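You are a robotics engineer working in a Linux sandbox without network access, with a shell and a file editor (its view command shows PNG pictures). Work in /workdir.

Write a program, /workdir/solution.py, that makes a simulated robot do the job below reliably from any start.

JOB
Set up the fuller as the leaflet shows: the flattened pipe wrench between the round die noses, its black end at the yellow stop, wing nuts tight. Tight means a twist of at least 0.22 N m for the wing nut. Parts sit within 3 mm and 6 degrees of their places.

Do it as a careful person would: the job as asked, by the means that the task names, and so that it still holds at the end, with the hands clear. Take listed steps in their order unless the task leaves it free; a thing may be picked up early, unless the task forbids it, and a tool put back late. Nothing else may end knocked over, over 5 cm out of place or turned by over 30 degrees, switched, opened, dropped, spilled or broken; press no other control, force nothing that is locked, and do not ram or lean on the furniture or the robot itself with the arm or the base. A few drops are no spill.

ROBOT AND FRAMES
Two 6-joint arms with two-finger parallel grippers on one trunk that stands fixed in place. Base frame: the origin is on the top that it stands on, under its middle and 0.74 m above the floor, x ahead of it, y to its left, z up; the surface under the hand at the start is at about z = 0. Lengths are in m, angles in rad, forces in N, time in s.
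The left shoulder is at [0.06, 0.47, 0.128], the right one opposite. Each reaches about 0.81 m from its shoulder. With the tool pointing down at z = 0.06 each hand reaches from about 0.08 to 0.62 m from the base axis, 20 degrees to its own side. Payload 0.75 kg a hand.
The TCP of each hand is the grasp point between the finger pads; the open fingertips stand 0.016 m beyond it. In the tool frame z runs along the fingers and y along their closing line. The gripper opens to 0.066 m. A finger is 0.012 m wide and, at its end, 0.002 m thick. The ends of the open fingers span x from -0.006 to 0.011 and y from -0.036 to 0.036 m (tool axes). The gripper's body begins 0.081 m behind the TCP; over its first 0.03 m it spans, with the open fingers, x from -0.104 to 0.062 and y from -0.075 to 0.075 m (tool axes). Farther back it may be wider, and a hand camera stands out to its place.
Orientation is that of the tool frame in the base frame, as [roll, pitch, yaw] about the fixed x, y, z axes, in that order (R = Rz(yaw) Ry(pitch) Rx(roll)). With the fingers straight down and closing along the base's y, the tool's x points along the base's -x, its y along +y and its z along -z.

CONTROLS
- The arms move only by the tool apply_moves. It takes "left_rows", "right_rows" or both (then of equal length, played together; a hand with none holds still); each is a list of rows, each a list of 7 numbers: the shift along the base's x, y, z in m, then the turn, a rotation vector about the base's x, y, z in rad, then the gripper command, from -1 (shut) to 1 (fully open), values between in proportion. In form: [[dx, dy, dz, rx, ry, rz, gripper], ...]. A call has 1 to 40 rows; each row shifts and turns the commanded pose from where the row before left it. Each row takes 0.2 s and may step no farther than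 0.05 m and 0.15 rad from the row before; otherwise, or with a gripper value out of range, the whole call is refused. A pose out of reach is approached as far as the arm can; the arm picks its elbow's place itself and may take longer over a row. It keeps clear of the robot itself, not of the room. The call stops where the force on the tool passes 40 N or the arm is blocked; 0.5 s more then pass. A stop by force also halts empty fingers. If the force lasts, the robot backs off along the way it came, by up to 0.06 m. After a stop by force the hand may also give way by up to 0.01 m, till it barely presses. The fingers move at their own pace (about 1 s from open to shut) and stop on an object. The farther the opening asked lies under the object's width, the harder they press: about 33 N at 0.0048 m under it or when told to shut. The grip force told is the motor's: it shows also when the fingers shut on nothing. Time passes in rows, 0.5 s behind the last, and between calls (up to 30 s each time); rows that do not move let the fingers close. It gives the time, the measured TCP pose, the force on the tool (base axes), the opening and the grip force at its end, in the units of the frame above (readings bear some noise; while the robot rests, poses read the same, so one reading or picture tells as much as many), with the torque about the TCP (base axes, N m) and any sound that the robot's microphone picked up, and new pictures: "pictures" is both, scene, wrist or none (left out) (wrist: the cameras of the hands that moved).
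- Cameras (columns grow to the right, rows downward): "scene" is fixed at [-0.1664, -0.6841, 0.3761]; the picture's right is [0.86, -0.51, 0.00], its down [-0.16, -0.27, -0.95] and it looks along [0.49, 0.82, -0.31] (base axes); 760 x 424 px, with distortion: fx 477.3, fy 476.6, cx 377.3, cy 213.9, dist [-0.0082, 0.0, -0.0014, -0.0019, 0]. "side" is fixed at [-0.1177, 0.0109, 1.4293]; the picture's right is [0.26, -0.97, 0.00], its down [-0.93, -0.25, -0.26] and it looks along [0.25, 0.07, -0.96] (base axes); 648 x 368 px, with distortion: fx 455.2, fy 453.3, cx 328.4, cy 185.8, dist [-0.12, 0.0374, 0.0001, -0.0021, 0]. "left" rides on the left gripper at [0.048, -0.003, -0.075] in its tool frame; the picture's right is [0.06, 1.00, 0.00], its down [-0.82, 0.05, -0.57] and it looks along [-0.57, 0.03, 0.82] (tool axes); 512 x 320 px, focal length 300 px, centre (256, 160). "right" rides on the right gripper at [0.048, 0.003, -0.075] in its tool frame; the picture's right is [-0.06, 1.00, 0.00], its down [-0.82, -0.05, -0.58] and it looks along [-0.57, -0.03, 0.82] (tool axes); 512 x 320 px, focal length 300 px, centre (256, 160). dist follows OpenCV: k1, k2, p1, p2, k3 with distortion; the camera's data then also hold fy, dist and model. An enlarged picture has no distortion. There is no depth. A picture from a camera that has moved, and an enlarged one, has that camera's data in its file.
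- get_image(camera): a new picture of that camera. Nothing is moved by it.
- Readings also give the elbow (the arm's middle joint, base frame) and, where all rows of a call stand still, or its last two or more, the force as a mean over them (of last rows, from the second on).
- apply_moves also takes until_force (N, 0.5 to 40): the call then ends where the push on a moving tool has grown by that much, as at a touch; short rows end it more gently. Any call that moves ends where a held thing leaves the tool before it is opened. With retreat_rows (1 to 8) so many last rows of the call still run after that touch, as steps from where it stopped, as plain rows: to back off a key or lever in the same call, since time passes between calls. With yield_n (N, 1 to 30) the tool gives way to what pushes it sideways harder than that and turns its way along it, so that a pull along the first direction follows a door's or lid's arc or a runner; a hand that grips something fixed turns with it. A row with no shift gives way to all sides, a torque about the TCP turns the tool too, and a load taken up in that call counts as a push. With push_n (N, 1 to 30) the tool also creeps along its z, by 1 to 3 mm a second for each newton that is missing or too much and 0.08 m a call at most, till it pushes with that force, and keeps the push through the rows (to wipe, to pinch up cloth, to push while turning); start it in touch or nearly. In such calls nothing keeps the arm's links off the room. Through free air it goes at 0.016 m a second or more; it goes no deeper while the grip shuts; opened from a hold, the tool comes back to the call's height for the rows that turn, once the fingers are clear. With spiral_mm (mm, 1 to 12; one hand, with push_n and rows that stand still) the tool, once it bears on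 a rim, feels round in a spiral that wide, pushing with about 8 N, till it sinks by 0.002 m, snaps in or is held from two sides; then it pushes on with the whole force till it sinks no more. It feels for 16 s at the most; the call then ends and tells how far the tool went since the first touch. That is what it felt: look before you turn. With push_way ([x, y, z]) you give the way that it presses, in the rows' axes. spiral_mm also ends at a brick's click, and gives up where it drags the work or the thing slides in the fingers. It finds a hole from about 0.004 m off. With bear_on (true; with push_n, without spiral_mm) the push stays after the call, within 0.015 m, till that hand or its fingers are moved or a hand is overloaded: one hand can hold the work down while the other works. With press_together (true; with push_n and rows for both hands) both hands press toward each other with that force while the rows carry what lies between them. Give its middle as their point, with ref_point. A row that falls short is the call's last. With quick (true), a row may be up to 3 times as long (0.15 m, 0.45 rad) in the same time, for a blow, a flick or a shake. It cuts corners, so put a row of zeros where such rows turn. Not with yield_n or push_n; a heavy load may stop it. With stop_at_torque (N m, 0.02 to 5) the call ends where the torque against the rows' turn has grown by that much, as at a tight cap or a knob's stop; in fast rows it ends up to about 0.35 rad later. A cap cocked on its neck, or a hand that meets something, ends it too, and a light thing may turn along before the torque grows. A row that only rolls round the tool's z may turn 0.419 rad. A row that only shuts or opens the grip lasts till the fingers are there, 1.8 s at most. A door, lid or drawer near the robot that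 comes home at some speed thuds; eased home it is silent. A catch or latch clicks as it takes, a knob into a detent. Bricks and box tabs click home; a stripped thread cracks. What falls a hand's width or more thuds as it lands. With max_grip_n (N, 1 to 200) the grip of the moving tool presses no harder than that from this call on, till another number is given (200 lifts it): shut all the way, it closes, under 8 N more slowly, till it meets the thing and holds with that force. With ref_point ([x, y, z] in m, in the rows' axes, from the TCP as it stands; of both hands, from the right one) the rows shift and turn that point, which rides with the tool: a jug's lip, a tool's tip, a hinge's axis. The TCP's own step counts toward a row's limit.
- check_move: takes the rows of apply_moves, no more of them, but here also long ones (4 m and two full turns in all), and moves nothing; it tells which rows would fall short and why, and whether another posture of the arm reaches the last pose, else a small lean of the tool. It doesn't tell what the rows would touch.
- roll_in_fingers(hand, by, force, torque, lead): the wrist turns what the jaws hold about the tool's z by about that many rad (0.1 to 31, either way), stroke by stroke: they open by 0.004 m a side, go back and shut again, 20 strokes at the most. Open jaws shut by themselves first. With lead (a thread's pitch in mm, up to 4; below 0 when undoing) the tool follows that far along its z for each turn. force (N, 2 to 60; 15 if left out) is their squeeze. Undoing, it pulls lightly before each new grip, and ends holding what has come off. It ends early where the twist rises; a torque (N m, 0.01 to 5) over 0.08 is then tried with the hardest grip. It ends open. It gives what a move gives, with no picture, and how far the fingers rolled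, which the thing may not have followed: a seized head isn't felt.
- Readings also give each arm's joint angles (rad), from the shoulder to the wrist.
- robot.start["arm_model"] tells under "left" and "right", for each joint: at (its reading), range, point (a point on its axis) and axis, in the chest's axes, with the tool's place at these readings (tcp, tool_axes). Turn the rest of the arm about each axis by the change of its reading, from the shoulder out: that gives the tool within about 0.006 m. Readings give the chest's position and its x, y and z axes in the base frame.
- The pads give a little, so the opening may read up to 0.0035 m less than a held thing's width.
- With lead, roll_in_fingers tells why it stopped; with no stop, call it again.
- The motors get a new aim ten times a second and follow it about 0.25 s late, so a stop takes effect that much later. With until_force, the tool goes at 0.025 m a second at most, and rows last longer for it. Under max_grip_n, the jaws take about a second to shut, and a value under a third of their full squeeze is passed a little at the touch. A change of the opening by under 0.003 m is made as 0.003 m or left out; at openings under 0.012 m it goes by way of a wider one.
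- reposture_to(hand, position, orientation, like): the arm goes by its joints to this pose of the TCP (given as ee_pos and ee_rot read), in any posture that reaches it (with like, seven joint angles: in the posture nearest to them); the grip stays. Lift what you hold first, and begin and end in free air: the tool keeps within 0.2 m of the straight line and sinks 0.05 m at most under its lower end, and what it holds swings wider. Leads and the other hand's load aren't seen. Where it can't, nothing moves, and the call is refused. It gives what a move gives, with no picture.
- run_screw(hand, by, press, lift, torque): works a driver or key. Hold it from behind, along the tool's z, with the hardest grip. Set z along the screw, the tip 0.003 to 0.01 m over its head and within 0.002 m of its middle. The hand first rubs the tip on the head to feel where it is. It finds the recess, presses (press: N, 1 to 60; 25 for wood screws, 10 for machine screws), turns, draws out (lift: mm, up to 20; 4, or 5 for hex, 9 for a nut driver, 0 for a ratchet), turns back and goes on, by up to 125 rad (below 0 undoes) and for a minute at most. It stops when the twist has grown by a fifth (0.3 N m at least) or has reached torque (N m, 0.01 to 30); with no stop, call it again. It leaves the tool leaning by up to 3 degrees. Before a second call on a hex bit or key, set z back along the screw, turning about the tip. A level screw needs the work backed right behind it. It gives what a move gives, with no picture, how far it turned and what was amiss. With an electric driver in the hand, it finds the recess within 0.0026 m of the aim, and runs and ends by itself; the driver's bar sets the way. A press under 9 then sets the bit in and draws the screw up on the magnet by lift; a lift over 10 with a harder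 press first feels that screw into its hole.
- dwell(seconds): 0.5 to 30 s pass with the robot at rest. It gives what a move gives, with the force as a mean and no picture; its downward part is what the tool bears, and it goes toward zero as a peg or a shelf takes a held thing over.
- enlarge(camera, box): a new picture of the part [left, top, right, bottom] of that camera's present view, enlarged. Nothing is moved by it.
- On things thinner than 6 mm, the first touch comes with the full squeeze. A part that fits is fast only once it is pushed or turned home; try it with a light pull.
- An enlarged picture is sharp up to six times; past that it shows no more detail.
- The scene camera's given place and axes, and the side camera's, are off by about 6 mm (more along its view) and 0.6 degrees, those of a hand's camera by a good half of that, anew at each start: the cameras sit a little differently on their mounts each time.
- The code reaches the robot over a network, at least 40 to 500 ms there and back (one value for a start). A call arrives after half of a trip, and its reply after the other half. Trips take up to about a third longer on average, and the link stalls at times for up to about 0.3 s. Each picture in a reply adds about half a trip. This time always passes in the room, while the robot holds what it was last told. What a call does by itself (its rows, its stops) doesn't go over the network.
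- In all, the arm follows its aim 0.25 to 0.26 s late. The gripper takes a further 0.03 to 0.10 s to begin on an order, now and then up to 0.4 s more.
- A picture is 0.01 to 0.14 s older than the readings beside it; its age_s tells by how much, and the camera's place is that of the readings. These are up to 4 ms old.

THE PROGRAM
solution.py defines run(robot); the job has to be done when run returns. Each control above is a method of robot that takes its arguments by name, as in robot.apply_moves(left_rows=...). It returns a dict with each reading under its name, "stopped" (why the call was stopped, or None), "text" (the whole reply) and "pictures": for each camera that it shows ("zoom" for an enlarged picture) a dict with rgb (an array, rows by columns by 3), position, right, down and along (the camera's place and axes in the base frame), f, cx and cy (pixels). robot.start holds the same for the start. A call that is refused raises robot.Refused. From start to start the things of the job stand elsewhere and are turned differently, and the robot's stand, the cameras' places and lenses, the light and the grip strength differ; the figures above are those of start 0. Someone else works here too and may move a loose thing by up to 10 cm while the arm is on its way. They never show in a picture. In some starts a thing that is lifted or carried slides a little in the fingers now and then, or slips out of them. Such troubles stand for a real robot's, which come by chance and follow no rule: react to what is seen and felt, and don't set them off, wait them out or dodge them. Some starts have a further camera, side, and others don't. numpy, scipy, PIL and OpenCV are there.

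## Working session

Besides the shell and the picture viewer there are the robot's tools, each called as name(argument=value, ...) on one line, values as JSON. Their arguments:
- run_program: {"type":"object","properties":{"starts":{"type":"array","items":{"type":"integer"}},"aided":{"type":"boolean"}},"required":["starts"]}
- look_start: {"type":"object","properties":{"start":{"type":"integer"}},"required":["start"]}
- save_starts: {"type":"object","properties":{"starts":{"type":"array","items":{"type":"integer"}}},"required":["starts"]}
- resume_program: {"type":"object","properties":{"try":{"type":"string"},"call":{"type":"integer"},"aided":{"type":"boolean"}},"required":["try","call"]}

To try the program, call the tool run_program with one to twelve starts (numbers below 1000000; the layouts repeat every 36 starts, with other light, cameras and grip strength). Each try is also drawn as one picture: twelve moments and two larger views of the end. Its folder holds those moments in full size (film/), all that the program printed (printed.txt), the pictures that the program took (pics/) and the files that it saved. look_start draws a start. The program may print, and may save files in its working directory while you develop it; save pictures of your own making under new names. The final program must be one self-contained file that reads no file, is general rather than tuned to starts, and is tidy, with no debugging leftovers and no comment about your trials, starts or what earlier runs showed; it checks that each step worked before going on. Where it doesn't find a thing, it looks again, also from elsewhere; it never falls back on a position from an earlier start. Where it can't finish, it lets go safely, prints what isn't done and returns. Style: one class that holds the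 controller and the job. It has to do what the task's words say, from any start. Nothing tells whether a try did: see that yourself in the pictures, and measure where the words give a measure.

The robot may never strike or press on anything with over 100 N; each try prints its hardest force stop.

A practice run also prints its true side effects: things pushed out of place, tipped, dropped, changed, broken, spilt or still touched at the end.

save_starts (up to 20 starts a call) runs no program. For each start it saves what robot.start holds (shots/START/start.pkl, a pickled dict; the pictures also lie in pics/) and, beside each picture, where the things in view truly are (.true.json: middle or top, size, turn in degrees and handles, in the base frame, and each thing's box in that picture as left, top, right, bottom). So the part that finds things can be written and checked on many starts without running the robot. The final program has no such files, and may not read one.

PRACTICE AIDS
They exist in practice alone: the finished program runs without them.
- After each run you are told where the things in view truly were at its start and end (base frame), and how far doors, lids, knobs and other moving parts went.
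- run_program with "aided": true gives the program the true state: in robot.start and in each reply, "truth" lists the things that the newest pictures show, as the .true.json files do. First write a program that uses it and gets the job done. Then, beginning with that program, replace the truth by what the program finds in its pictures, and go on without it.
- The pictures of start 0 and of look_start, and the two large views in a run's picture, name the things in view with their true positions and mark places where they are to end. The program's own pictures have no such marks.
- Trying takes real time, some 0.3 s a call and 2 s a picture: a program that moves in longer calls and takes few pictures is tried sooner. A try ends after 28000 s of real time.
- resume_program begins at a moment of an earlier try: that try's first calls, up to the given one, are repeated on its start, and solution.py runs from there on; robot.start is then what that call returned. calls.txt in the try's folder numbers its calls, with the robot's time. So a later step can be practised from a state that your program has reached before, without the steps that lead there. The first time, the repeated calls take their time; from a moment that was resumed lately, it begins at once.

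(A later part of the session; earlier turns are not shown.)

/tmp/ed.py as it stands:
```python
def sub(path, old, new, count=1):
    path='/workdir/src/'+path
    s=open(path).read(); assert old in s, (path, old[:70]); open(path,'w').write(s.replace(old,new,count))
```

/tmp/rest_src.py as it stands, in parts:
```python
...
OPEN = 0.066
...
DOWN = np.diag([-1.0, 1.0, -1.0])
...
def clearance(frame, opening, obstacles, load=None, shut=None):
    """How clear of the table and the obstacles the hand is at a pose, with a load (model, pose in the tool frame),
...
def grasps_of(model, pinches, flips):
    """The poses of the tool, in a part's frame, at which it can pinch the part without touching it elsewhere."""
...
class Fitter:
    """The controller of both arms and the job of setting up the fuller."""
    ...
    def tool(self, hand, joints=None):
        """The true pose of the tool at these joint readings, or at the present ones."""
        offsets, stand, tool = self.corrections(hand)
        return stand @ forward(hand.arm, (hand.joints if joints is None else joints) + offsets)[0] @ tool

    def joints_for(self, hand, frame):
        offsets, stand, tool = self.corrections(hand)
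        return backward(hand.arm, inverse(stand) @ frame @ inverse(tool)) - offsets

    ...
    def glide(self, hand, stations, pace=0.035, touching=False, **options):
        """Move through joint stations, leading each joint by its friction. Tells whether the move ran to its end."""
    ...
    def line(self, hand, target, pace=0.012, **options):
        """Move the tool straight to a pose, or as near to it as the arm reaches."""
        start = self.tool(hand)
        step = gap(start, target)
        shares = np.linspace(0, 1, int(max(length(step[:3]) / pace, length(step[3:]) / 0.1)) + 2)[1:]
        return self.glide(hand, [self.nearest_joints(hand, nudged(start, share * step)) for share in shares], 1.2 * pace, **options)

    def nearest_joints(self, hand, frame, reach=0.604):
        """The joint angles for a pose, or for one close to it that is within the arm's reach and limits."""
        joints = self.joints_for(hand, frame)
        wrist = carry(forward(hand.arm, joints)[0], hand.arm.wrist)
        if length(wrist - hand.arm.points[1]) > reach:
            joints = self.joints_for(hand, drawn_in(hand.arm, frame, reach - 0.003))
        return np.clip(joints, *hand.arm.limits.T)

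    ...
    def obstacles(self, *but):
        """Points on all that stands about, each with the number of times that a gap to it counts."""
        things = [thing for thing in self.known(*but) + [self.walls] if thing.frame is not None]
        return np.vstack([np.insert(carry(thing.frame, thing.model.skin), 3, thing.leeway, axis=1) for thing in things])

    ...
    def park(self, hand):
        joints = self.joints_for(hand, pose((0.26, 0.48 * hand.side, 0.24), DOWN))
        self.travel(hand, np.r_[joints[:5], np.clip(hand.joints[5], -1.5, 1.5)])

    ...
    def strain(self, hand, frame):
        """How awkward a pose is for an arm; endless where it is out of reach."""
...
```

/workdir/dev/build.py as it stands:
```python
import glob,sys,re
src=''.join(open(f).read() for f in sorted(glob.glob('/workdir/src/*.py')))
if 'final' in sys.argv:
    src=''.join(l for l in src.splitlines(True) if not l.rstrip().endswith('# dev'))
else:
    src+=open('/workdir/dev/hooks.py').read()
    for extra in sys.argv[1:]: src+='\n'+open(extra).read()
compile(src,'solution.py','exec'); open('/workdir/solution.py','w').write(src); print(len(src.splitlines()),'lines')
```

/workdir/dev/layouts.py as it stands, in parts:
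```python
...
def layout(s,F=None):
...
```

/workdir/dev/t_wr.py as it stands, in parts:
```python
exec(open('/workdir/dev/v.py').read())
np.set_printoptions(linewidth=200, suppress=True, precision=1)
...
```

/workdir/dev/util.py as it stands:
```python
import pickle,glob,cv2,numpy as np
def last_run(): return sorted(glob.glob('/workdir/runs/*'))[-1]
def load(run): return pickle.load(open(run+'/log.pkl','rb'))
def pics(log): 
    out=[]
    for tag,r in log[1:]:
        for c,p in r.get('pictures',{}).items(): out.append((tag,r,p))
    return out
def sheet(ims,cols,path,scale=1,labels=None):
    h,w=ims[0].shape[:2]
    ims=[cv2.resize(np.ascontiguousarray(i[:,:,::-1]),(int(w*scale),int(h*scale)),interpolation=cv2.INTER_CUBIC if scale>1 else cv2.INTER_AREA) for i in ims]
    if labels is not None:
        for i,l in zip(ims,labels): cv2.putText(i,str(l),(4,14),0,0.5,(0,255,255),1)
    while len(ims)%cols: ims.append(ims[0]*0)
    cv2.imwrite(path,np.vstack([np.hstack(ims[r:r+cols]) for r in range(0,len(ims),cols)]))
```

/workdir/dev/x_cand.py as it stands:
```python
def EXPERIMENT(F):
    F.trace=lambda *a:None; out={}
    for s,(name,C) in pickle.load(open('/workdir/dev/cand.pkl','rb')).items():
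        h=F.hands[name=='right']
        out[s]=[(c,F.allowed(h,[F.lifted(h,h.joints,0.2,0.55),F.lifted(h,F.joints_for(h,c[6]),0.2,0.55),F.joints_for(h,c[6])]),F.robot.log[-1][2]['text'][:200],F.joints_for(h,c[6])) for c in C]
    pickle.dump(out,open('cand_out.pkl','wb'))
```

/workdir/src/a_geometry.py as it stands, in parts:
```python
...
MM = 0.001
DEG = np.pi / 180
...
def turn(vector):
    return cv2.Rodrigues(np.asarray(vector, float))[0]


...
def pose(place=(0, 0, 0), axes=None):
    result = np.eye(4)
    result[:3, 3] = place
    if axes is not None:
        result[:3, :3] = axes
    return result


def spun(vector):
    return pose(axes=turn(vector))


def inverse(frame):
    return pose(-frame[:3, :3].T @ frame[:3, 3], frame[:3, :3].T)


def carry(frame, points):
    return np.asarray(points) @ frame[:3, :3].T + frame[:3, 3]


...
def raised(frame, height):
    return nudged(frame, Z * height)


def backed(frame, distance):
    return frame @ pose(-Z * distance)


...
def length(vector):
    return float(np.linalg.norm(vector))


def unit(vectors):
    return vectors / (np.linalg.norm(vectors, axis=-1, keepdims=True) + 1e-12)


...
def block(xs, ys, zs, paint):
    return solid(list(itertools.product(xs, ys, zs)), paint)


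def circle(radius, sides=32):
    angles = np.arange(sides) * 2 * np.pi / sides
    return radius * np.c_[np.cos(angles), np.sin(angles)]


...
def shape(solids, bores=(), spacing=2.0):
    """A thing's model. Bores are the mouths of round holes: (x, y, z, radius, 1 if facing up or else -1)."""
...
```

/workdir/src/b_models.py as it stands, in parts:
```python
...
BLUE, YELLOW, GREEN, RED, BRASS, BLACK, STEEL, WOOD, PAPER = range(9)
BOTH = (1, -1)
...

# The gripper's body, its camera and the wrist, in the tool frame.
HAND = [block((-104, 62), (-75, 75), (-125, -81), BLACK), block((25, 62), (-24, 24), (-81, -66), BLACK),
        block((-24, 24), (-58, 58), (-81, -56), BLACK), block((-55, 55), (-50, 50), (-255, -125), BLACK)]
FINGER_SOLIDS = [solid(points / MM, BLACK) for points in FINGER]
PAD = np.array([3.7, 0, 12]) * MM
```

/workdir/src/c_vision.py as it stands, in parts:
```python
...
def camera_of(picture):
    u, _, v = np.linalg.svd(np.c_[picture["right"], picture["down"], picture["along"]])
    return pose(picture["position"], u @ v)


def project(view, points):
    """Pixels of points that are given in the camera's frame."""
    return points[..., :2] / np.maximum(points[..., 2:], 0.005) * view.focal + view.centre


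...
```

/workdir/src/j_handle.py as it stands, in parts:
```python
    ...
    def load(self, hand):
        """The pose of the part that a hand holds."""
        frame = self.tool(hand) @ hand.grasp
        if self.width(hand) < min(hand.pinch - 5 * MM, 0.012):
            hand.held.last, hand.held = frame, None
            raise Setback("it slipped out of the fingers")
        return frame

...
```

View /workdir/runs/031_start80/pics/000_side.png

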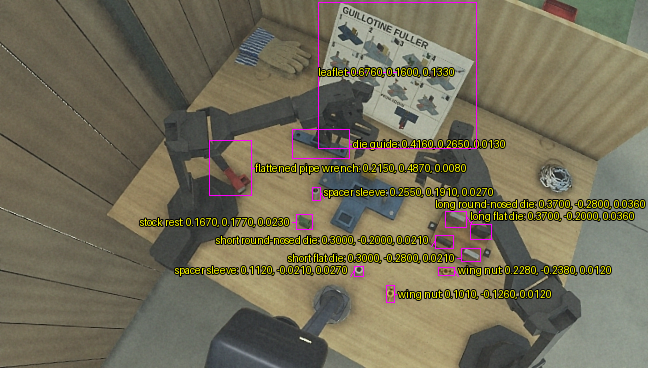

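```bash
cd /workdir; python3 dev/layouts.py; python3 - <<'E'
__name__='x'; exec(open('/workdir/dev/layouts.py').read())
F=layout(8)
for p in F.parts: print(p.name,(p.frame[:3,3]*1e3).round(), round(np.degrees(np.arctan2(p.frame[1,0],p.frame[0,0]))))
print(F.hands[0].arm.points)
E
```

```text
0 B [331, 130] sleeve r407 w85; wing nut r383 w76; wing nut r223 w83
1 B [281, -20] wrench r170 w78 rel-107; sleeve r175 w-12; wing nut r182 w83
2 B [331, -70] sleeve r152 w64; wing nut r135 w5
3 B [281, -20] stock rest r447 w77; wrench r253 w86 rel17; sleeve r177 w133; wing nut r198 w79
4 B [331, 30] wrench r377 w86 rel86; wing nut r376 w77
5 B [281, -20] stock rest r250 w89; wing nut r203 w66; wing nut r150 w52
6 B [331, -20] sleeve r429 w83
7 B [331, -70] stock rest r444 w80; wrench r193 w50 rel-150; sleeve r386 w77; wing nut r169 w53
8 B [331, 80] wrench r135 w1 rel-111; sleeve r452 w83; wing nut r346 w83
9 B [331, -20] sleeve r154 w-1; guide r382 w77 rel54; wing nut r319 w77; wing nut r186 w72
10 B [281, 80] stock rest r340 w83; wing nut r283 w83; wing nut r199 w68
11 B [331, 30] wrench r159 w33 rel-91; sleeve r185 w65; wing nut r353 w79
12 B [331, -70] wrench r315 w79 rel108; sleeve r349 w89; wing nut r210 w84; wing nut r153 w45
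13 B [331, -20] sleeve r141 w57; guide r426 w79 rel90; wing nut r233 w81; wing nut r194 w30
14 B [331, 80] sleeve r407 w82; sleeve r257 w84; wing nut r325 w78
15 B [331, 80] wrench r205 w-3 rel-163; wing nut r402 w80
16 B [281, 30] sleeve r370 w78; guide r192 w81 rel158; wing nut r234 w88
17 B [331, 130] guide r268 w83 rel-62; wing nut r427 w87; wing nut r346 w78
18 B [281, -20] stock rest r355 w98; wrench r157 w64 rel-119; sleeve r164 w115; wing nut r227 w75; wing nut r175 w61
19 B [331, 30] guide r427 w78 rel-142
20 B [331, 30] wrench r196 w15 rel179; wing nut r289 w79; wing nut r202 w46
21 B [281, -20] wrench r192 w48 rel85; sleeve r300 w75; sleeve r168 w-3; guide r344 w91 rel-170; wing nut r244 w87; wing nut r194 w68
22 B [331, 30] stock rest r456 w83; wing nut r307 w76
23 B [281, 80] sleeve r375 w76; guide r315 w92 rel-94; wing nut r399 w87; wing nut r306 w88
24 B [331, 30] stock rest r475 w80; sleeve r273 w80; wing nut r159 w45
25 B [331, 30] sleeve r130 w-0; wing nut r274 w84; wing nut r180 w64
26 B [331, 30] sleeve r149 w68; wing nut r209 w76
27 B [281, -20] wrench r164 w64 rel75; sleeve r260 w75; sleeve r450 w74; wing nut r231 w88; wing nut r136 w80
28 B [331, 30] wrench r162 w29 rel-119; wing nut r163 w71
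29 B [331, 30] guide r384 w78 rel71; wing nut r292 w78; wing nut r188 w66
30 B [281, 80] guide r232 w115 rel-165; wing nut r314 w91
31 B [331, 30] stock rest r419 w77; wrench r199 w53 rel75; sleeve r225 w85
32 B [331, 30] wing nut r141 w60
33 B [331, 30] sleeve r390 w75; sleeve r163 w84
34 B [331, 30] stock rest r457 w76; wrench r200 w14 rel-147; sleeve r390 w81
35 B [331, 30] sleeve r244 w82; guide r180 w49 rel0; wing nut r156 w60
short die [ 300. -200.    4.] 0
stock rest [167. 177.   0.] 1
wrench [205. 491.   0.] -112
sleeve [112. -21.   0.] 91
sleeve [255. 191.   0.] -177
guide [416. 265.   0.] 6
wing nut [ 101. -126.    0.] -165
wing nut [ 228. -238.    0.] -66
long die [ 370. -280.    4.] 0
[[0.0601     0.4698     0.08      ]
 [0.0601     0.4698     0.128     ]
 [0.11960315 0.46978747 0.42799759]
 [0.11956178 0.469782   0.62801181]
 [0.11964417 0.46982252 0.72801762]
 [0.11964185 0.46978646 0.83274173]]
```

```bash
cd /workdir; python3 - <<'E'
__name__='x'; exec(open('/workdir/dev/layouts.py').read())
from PIL import Image
ims=[]
for s in (0,3):
    st=pickle.load(open(f'/workdir/shots/{s}/start.pkl','rb')); F=Fitter(Record(start=st)); p=st['pictures']['scene']
    im=cv2.resize(p['rgb'][:,:,::-1],None,fx=3,fy=3,interpolation=cv2.INTER_CUBIC)
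    v=Record(focal=p['f']*3,centre=np.array([p['cx'],p['cy']])*3)
    C=camera_of(p)
    for h in F.hands[1:]:
        T=F.tool(h)
        for pc in HAND:
            q=project(v,carry(inverse(C)@T,pc.points))
            for i,j in itertools.combinations(range(8),2):
                if (abs(pc.points[i]-pc.points[j])>1e-6).sum()==1: cv2.line(im,tuple(q[i].astype(int)),tuple(q[j].astype(int)),(0,255,255),1)
    c=project(v,carry(inverse(C)@T,[[0,0,-.1]]))[0].astype(int)
    im=np.clip(255*(im/255.)**0.6,0,255).astype(np.uint8)
    ims.append(im[max(c[1]-350,0):max(c[1]-350,0)+700,max(c[0]-380,0):max(c[0]-380,0)+760])
cv2.imwrite('/tmp/s.jpg',np.hstack([cv2.resize(i,(760,700)) for i in ims]))
E
```

```text
(no output)
```

View /tmp/s.jpg

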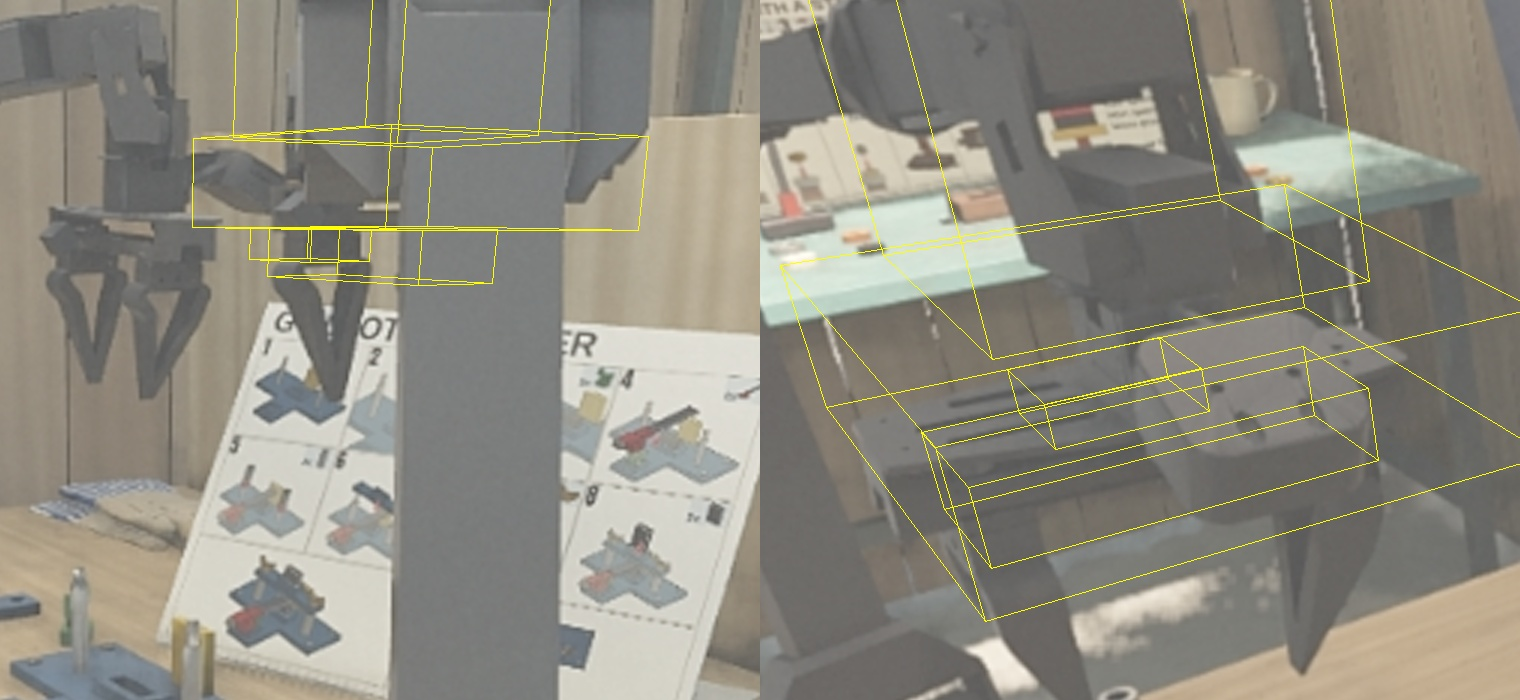

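```bash
cd /workdir; cat > dev/x_shape.py <<'E'
def EXPERIMENT(F):
    F.trace=lambda *a:None
    p=F.now['pictures']['scene']; C=camera_of(p); h=F.hands[0]; out=[]
    F.park(F.hands[1]); hr=F.hands[1]
    F.glide(hr,[F.joints_for(hr,pose((0.42,-0.62,0.3),DOWN))])
    P=np.array([0.25,0.05,0.2]); d=unit((C[:3,3]-P)*(1,1,0)); az=np.arctan2(d[1],d[0])
    frames=[pose(P+Z*0.02,turn(Z*(az+a*DEG))@DOWN) for a in (90,180,0)]
    z=unit(C[:3,3]-P); x=unit(np.cross(np.cross(z,-Z),z)); frames.append(pose(P+(0,-.1,0),np.c_[x,np.cross(z,x),z]))
    for T in frames:
        F.glide(h,[F.nearest_joints(h,T)])
        T=F.tool(h); v=Record(focal=p['f'],centre=np.array([p['cx'],p['cy']])); c=project(v,carry(inverse(C)@T,[[0,0,-.09]]))[0]
        r=F.robot.enlarge(camera='scene',box=[int(max(c[0]-100,0)),int(max(c[1]-100,0)),int(c[0]+100),int(c[1]+100)])
        out.append((T,r['pictures']['zoom']))
    pickle.dump(out,open('shape.pkl','wb'))
E
python3 dev/build.py dev/x_shape.py
```

```text
1841 lines
```

run_program(starts=[0])

```text
start 0: the program ran to its end; ended at 24 s after 11 calls; force stops 0; side effects: none; picture: runs/032_start0/film.png
truly, at the start (base frame, m): short round-nosed die middle [0.3, -0.15, 0.021], turned -90.0 degrees; stock rest middle [0.381, 0.301, 0.023], turned -128.0 degrees; flattened pipe wrench middle [0.28, 0.525, 0.008], turned 69.0 degrees; die guide middle [0.302, 0.399, 0.013], turned 1.0 degrees; long round-nosed die middle [0.37, -0.23, 0.036], turned -90.0 degrees; spacer sleeve middle [0.092, 0.064, 0.027], turned 73.0 degrees; spacer sleeve middle [0.202, 0.048, 0.027], turned 167.0 degrees; wing nut middle [0.151, -0.098, 0.012], turned -108.0 degrees; wing nut middle [0.088, -0.249, 0.012], turned 37.0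 degrees; long flat die middle [0.37, -0.15, 0.036], turned -90.0 degrees; short flat die middle [0.3, -0.23, 0.021], turned -90.0 degrees; leaflet middle [0.592, 0.094, 0.133], turned -70.0 degrees
truly, at the end (base frame, m): short round-nosed die middle [0.3, -0.15, 0.021], turned -90.0 degrees; stock rest middle [0.381, 0.301, 0.023], turned -128.0 degrees; flattened pipe wrench middle [0.28, 0.525, 0.008], turned 69.0 degrees; die guide middle [0.302, 0.399, 0.013], turned 1.0 degrees; long round-nosed die middle [0.37, -0.23, 0.036], turned -90.0 degrees; spacer sleeve middle [0.092, 0.064, 0.027], turned 73.0 degrees; spacer sleeve middle [0.202, 0.048, 0.027], turned 167.0 degrees; wing nut middle [0.151, -0.098, 0.012], turned -108.0 degrees; wing nut middle [0.088, -0.249, 0.012], turned 37.0 degrees; long flat die middle [0.37, -0.15, 0.036], turned -90.0 degrees; short flat die middle [0.3, -0.23, 0.021], turned -90.0 degrees; leaflet middle [0.592, 0.094, 0.133], turned -70.0 degrees; chain middle [0.66, -0.395, 0.025], turned -90.0 degrees
```

```bash
cd /workdir; python3 dev/build.py >/dev/null; cat > /tmp/shape.py <<'E'
__name__='x'; exec(open('/workdir/dev/v.py').read())
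D=pickle.load(open('/workdir/runs/032_start0/shape.pkl','rb')); ims=[]
for k,(T,p) in enumerate(D):
    C=camera_of(p); im=np.clip(255*(p['rgb'][:,:,::-1]/255.)**0.6,0,255).astype(np.uint8); sc=640/im.shape[1]; im=cv2.resize(im,None,fx=sc,fy=sc)
    v=Record(focal=p['f']*sc,centre=np.array([p['cx'],p['cy']])*sc); M=inverse(C)@T
    P=lambda q:tuple(project(v,carry(M,np.array([q])*MM))[0].astype(int))
    ax=[(0,2),(1,2),(1,2),(0,1)][k]; rng={0:range(-120,81,20),1:range(-80,81,20),2:range(-240,21,20)}
    for a in rng[ax[0]]:
        for b in rng[ax[1]]:
            q=[0,0,-90 if k==3 else 0]; q[ax[0]]=a; q[ax[1]]=b; cv2.circle(im,P(q),2 if a and b else 3,(0,255,255) if a and b else (0,0,255),-1)
    q=[0,0,-90 if k==3 else 0]; q[ax[0]]=80; cv2.putText(im,'+'+'xyz'[ax[0]],P(q),0,.7,(255,0,0),2)
    ims.append(cv2.copyMakeBorder(im,0,max(640-im.shape[0],0),0,0,0)[:640])
cv2.imwrite('/tmp/s.jpg',np.vstack([np.hstack(ims[:2]),np.hstack(ims[2:])]))
E
python3 /tmp/shape.py
```

```text
(no output)
```

View /tmp/s.jpg

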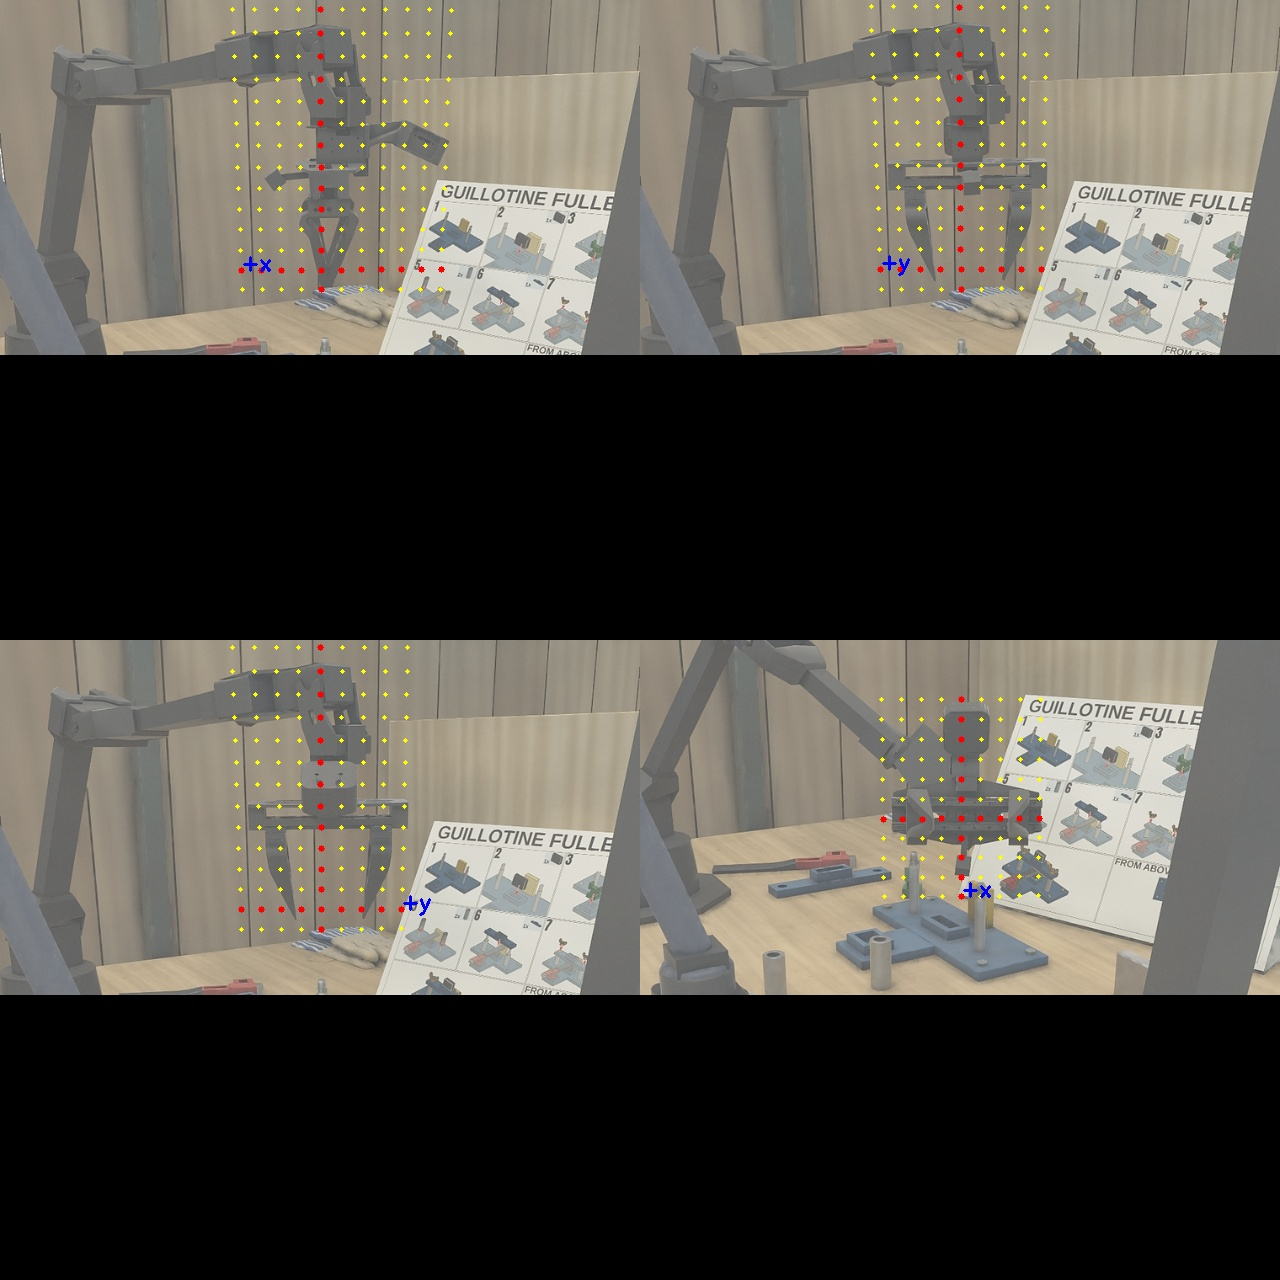

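```bash
cd /workdir; python3 - <<'E'
exec(open('/tmp/ed.py').read())
sub('b_models.py', """# The gripper's body, its camera and the wrist, in the tool frame.
HAND = [block((-104, 62), (-75, 75), (-125, -81), BLACK), block((25, 62), (-24, 24), (-81, -66), BLACK),
        block((-24, 24), (-58, 58), (-81, -56), BLACK), block((-55, 55), (-50, 50), (-255, -125), BLACK)]""",
"""# The gripper's rail, its finger carriers, the camera, the bracket on the other side, and the wrist, in the tool frame.
HAND = [block((-42, 30), (-77, 77), (-110, -76), BLACK), block((-24, 24), (-62, 62), (-76, -56), BLACK),
        block((25, 63), (-18, 18), (-98, -66), BLACK), block((-118, -42), (-28, 28), (-145, -92), BLACK),
        block((-52, 45), (-52, 52), (-255, -110), BLACK)]""")
E
python3 dev/build.py; cat > /tmp/cand.py <<'E'
__name__='x'; exec(open('/workdir/dev/layouts.py').read())
out={}
F=layout(3); part=min([p for p in F.parts if p.name=='sleeve'],key=lambda p:p.frame[0,3]); hand=F.hands[1]; ob=F.obstacles(part); kind=part.kind; C=[]
G=grasps_of(kind.model,[((0,0,40),Y,22,0,0),((0,0,46),Y,22,0,0),((0,0,30),Y,22,0,0)],BOTH[:1])
for lean,aside in itertools.product((0,12,-12,22,-22,32,-32),(0,1,-1)):
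    for grasp in G:
        grip=grasp.frame@pose(PAD)@spun(X*lean*DEG)@pose(Y*aside*((OPEN-grasp.width)/2-4.5*MM)-PAD)
        if not 0.02<-grip[2,2]<0.75: continue
        for a in range(0,360,5):
            tool=raised(part.frame@spun(Z*a*DEG)@grip,abs(np.sin(lean*DEG))*grasp.width/2); tilt=np.degrees(np.arccos(-tool[2,2]))
            j=F.joints_for(hand,tool); spare=np.minimum(j-hand.arm.limits[:,0],hand.arm.limits[:,1]-j)
            if (spare>(0.005,.03,.03,.03,.03,.03)).all():
                room=clearance(tool,OPEN if aside else grasp.width+.018,ob,shut=grasp.width)
                if room>2.5*MM: C.append((F.strain(hand,tool),lean,aside,round(tilt),round(carry(grasp.frame,PAD)[2]*1e3),room,tool,length(backed(tool,.05)[:3,3]-hand.arm.points[1]*(1,1,.27)),a))
print(len(C)); print(Counter((c[1],c[2]) for c in C)); print(Counter(c[3]//5*5 for c in C))
rng=np.random.default_rng(0); C=[C[i] for i in rng.permutation(len(C))[:500]]
out[3]=('right',C)
F=layout(8); part=[p for p in F.parts if p.name=='wrench'][0]; hand=F.hands[0]; ob=F.obstacles(part); kind=part.kind; C=[]
G=grasps_of(kind.model,[((81,24,7),X,30,0,0),((-60,0,3),Y,30,0,0),((104,0,7),Y,26,0,0),((0,0,6),Y,26,0,0),((-15,0,4),Y,28,0,0)],BOTH)
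for grasp in G:
    tool=part.frame@grasp.frame; tilt=np.degrees(np.arccos(-tool[2,2]))
    j=F.joints_for(hand,tool); spare=np.minimum(j-hand.arm.limits[:,0],hand.arm.limits[:,1]-j)
    if tilt<60 and (spare>0.03).all(): C.append((F.strain(hand,tool),0,0,round(tilt),round(carry(grasp.frame,PAD)[0]*1e3),clearance(tool,grasp.width+.018,ob,shut=grasp.width),tool,length(backed(tool,.05)[:3,3]-hand.arm.points[1]*(1,1,.27)),round(j[5],1)))
print(len(C)); out[8]=('left',C)
pickle.dump(out,open('/workdir/dev/cand.pkl','wb'))
E
python3 /tmp/cand.py; python3 dev/build.py dev/x_cand.py
```

```text
1827 lines
156
Counter({(-32, -1): 31, (-22, -1): 20, (-32, 0): 16, (-12, -1): 15, (0, -1): 14, (-22, 0): 13, (-32, 1): 8, (12, -1): 7, (-12, 0): 6, (-22, 1): 5, (0, 0): 4, (22, -1): 3, (32, -1): 3, (12, 0): 2, (22, 0): 2, (32, 0): 2, (0, 1): 1, (12, 1): 1, (-12, 1): 1, (22, 1): 1, (32, 1): 1})
Counter({60: 39, 50: 33, 70: 28, 55: 27, 65: 17, 80: 7, 45: 5})
54
1834 lines
```

run_program(starts=[0])

```text
start 0: the program ran to its end; ended at 31 s after 210 calls; force stops 0; side effects: none; picture: runs/033_start0/film.png
truly, at the start (base frame, m): short round-nosed die middle [0.3, -0.15, 0.021], turned -90.0 degrees; stock rest middle [0.381, 0.301, 0.023], turned -128.0 degrees; flattened pipe wrench middle [0.28, 0.525, 0.008], turned 69.0 degrees; die guide middle [0.302, 0.399, 0.013], turned 1.0 degrees; long round-nosed die middle [0.37, -0.23, 0.036], turned -90.0 degrees; spacer sleeve middle [0.092, 0.064, 0.027], turned 73.0 degrees; spacer sleeve middle [0.202, 0.048, 0.027], turned 167.0 degrees; wing nut middle [0.151, -0.098, 0.012], turned -108.0 degrees; wing nut middle [0.088, -0.249, 0.012], turned 37.0 degrees; long flat die middle [0.37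, -0.15, 0.036], turned -90.0 degrees; short flat die middle [0.3, -0.23, 0.021], turned -90.0 degrees; leaflet middle [0.592, 0.094, 0.133], turned -70.0 degrees
truly, at the end (base frame, m): short round-nosed die middle [0.3, -0.15, 0.021], turned -90.0 degrees; stock rest middle [0.381, 0.301, 0.023], turned -128.0 degrees; flattened pipe wrench middle [0.28, 0.525, 0.008], turned 69.0 degrees; die guide middle [0.302, 0.399, 0.013], turned 1.0 degrees; long round-nosed die middle [0.37, -0.23, 0.036], turned -90.0 degrees; spacer sleeve middle [0.092, 0.064, 0.027], turned 73.0 degrees; spacer sleeve middle [0.202, 0.048, 0.027], turned 167.0 degrees; wing nut middle [0.151, -0.098, 0.012], turned -108.0 degrees; wing nut middle [0.088, -0.249, 0.012], turned 37.0 degrees; long flat die middle [0.37, -0.15, 0.036], turned -90.0 degrees; short flat die middle [0.3, -0.23, 0.021], turned -90.0 degrees; leaflet middle [0.592, 0.094, 0.133], turned -70.0 degrees
```

```bash
cd /workdir; python3 dev/build.py >/dev/null; python3 - <<'E'
import pickle,numpy as np,re
np.set_printoptions(precision=2,suppress=True,linewidth=200)
o=pickle.load(open('runs/033_start0/cand_out.pkl','rb'))
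R=sorted(o[3],key=lambda r:-r[0][7])
print(sum(r[1] for r in R))
for c,ok,t,j in R[:45]: print(int(ok),'st%.1f'%c[0],c[1:5],'room%.0f in%.0f'%(c[5]*1e3,c[7]*1e3),j,'' if ok else re.findall(r'[\d.]+ m\b',t)[:1])
print([ (round(c[7]*1e3),c[1:5]) for c,ok,t,j in R[45:] if ok])
print([t for c,ok,t,j in R if not ok][0])
for c,ok,t,j in o[8]:
    if c[5]>0: print(int(ok),'st%.1f'%c[0],c[3:5],'room%.0f in%.0f'%(c[5]*1e3,c[7]*1e3),c[8],'' if ok else re.findall(r'[\d.]+ m\b',t)[:1],end=' | ')
E
```

```text
12
1 stinf (-32, -1, 73, 49) room7 in190 [ 1.33  0.28  2.53  0.85  1.49 -2.69] 
1 stinf (-32, -1, 73, 43) room7 in189 [ 1.33  0.3   2.53  0.85  1.47 -2.71] 
1 st2.2 (-32, -1, 82, 49) room5 in187 [ 1.3   0.4   2.52  0.87  1.56 -2.88] 
1 st2.4 (-22, -1, 81, 49) room4 in187 [ 1.3   0.39  2.52  0.87  1.55 -2.9 ] 
0 st2.5 (0, -1, 70, 49) room6 in186 [ 1.31  0.22  2.58  0.88  1.43 -2.87] ['0.008 m']
0 stinf (12, -1, 61, 49) room6 in186 [ 1.33  0.03  2.64  0.88  1.34 -2.85] ['0.016 m']
0 st2.8 (0, -1, 70, 43) room5 in185 [ 1.31  0.25  2.58  0.88  1.42 -2.89] ['0.009 m']
0 st2.1 (-32, -1, 73, 49) room6 in185 [ 1.28  0.26  2.58  0.89  1.46 -2.71] ['0.013 m']
0 st2.2 (-22, -1, 72, 49) room6 in185 [ 1.28  0.23  2.59  0.89  1.44 -2.75] ['0.016 m']
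0 st2.5 (-12, -1, 70, 49) room5 in184 [ 1.28  0.22  2.6   0.89  1.43 -2.8 ] ['0.02 m']
0 st2.9 (0, -1, 60, 49) room6 in184 [ 1.32  0.03  2.65  0.89  1.31 -2.73] ['0.013 m']
0 stinf (12, -1, 61, 43) room6 in184 [ 1.33  0.06  2.64  0.88  1.32 -2.87] ['0.022 m']
0 st2.3 (-32, -1, 73, 43) room5 in184 [ 1.28  0.29  2.58  0.89  1.45 -2.73] ['0.018 m']
1 st2.3 (-22, -1, 62, 49) room7 in184 [ 1.3   0.07  2.64  0.89  1.34 -2.55] 
1 st2.2 (-32, -1, 65, 49) room7 in184 [ 1.29  0.12  2.62  0.89  1.37 -2.5 ] 
1 st2.8 (-32, -1, 57, 48) room8 in184 [ 1.33 -0.02  2.65  0.87  1.29 -2.27] 
0 st2.5 (-22, -1, 72, 43) room5 in184 [ 1.28  0.26  2.59  0.89  1.43 -2.77] ['0.022 m']
0 stinf (0, -1, 70, 33) room4 in183 [ 1.31  0.3   2.57  0.88  1.39 -2.92] ['0.018 m']
0 st2.8 (-12, -1, 70, 43) room4 in183 [ 1.28  0.24  2.59  0.89  1.41 -2.82] ['0.025 m']
0 st2.5 (-12, -1, 61, 49) room6 in183 [ 1.3   0.04  2.65  0.89  1.32 -2.62] ['0.004 m']
0 st3.3 (0, -1, 60, 43) room5 in183 [ 1.32  0.06  2.65  0.89  1.3  -2.76] ['0.019 m']
0 st2.5 (-32, -1, 65, 43) room6 in182 [ 1.29  0.14  2.62  0.89  1.35 -2.53] ['0.005 m']
0 st2.6 (-22, -1, 62, 43) room5 in182 [ 1.3   0.1   2.64  0.89  1.32 -2.58] ['0.006 m']
0 st3.3 (-32, -1, 82, 49) room3 in182 [ 1.24  0.39  2.56  0.91  1.54 -2.9 ] ['0.031 m']
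1 st3.1 (-32, -1, 57, 42) room7 in182 [ 1.33  0.01  2.66  0.87  1.27 -2.29] 
0 st2.9 (-22, -1, 72, 33) room3 in182 [ 1.28  0.31  2.58  0.9   1.4  -2.8 ] ['0.027 m']
0 stinf (12, -1, 61, 33) room5 in182 [ 1.33  0.1   2.64  0.89  1.29 -2.91] ['0.028 m']
0 stinf (-22, -1, 81, 49) room3 in182 [ 1.24  0.38  2.57  0.91  1.53 -2.92] ['0.029 m']
0 st2.9 (-12, -1, 61, 43) room5 in182 [ 1.3   0.06  2.66  0.9   1.3  -2.65] ['0.01 m']
0 st3.2 (-12, -1, 70, 33) room3 in181 [ 1.28  0.29  2.59  0.9   1.38 -2.85] ['0.03 m']
0 st3.4 (12, -1, 61, 49) room5 in181 [ 1.29 -0.    2.68  0.91  1.31 -2.85] ['0.017 m']
0 st3.4 (0, -1, 70, 49) room4 in181 [ 1.26  0.2   2.62  0.91  1.41 -2.88] ['0.028 m']
0 st3.8 (0, -1, 60, 33) room4 in181 [ 1.32  0.11  2.65  0.9   1.26 -2.8 ] ['0.03 m']
0 st3.4 (-22, 1, 53, 48) room5 in180 [ 1.32 -0.14  2.72  0.91  1.23  0.25] ['0.016 m']
0 st2.9 (-32, -1, 65, 33) room5 in180 [ 1.29  0.19  2.63  0.9   1.32 -2.57] ['0.014 m']
0 st3.0 (-22, -1, 62, 33) room4 in180 [ 1.3   0.15  2.64  0.9   1.29 -2.62] ['0.017 m']
0 st3.8 (0, -1, 70, 43) room3 in180 [ 1.26  0.23  2.62  0.92  1.39 -2.9 ] ['0.033 m']
1 st3.6 (-32, -1, 57, 32) room6 in180 [ 1.33  0.06  2.66  0.89  1.23 -2.33] 
0 st3.2 (-32, -1, 73, 49) room4 in180 [ 1.23  0.24  2.63  0.92  1.44 -2.72] ['0.014 m']
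0 st3.4 (-22, -1, 72, 49) room4 in180 [ 1.23  0.21  2.63  0.92  1.42 -2.76] ['0.016 m']
0 st3.9 (12, -1, 61, 43) room4 in180 [ 1.29  0.03  2.68  0.92  1.3  -2.87] ['0.023 m']
0 st3.5 (-22, -1, 53, 48) room7 in180 [ 1.31 -0.12  2.71  0.9   1.22 -2.3 ] ['0.01 m']
0 st3.5 (0, -1, 60, 49) room4 in180 [ 1.28  0.    2.69  0.92  1.29 -2.73] ['0.015 m']
0 st3.4 (-12, -1, 61, 33) room4 in179 [ 1.3   0.11  2.66  0.91  1.27 -2.69] ['0.02 m']
0 st3.6 (-12, -1, 70, 49) room4 in179 [ 1.23  0.2   2.64  0.93  1.4  -2.81] ['0.022 m']
[(176, (-32, -1, 49, 48)), (174, (-32, -1, 49, 42)), (159, (-32, 1, 57, 48))]
right hand would fall short: row 10 (row 10: the arm would meet the robot's body; short by 0.008 m and 0.0 rad; no clear posture reaches the last pose from here)
1 st0.5 (40, 81) room8 in194 0.0  | 1 st1.6 (30, 81) room8 in186 0.0  | 1 st3.3 (20, 81) room8 in178 0.0  | 1 st6.1 (10, 81) room8 in168 0.0  | 1 st10.3 (0, 81) room9 in158 0.0  | 0 stinf (10, 104) room1 in138 -0.9 ['0.081 m'] | 0 stinf (20, 104) room2 in141 -0.7 ['0.08 m'] | 0 stinf (30, 104) room2 in144 -0.5 ['0.08 m'] | 0 stinf (20, 104) room1 in139 2.5 ['0.08 m'] | 0 stinf (30, 104) room2 in142 2.7 ['0.08 m'] | 0 stinf (40, 104) room2 in145 2.8 ['0.075 m'] | 1 st5.1 (50, 0) room6 in174 -2.9  | 0 st6.2 (40, 0) room5 in170 -2.8 ['0.029 m'] | 0 st7.6 (30, 0) room5 in165 -2.7 ['0.041 m'] | 0 st9.5 (20, 0) room5 in159 -2.6 ['0.047 m'] | 0 stinf (10, 0) room5 in154 -2.4 ['0.053 m'] | 0 stinf (0, 0) room5 in148 -2.1 ['0.056 m'] | 1 st4.6 (40, 0) room5 in173 0.3  | 0 st6.1 (30, 0) room5 in168 0.4 ['0.024 m'] | 0 st8.0 (20, 0) room5 in163 0.5 ['0.037 m'] | 0 st10.3 (10, 0) room5 in157 0.7 ['0.043 m'] | 0 stinf (0, 0) room5 in152 1.0 ['0.048 m'] | 
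```

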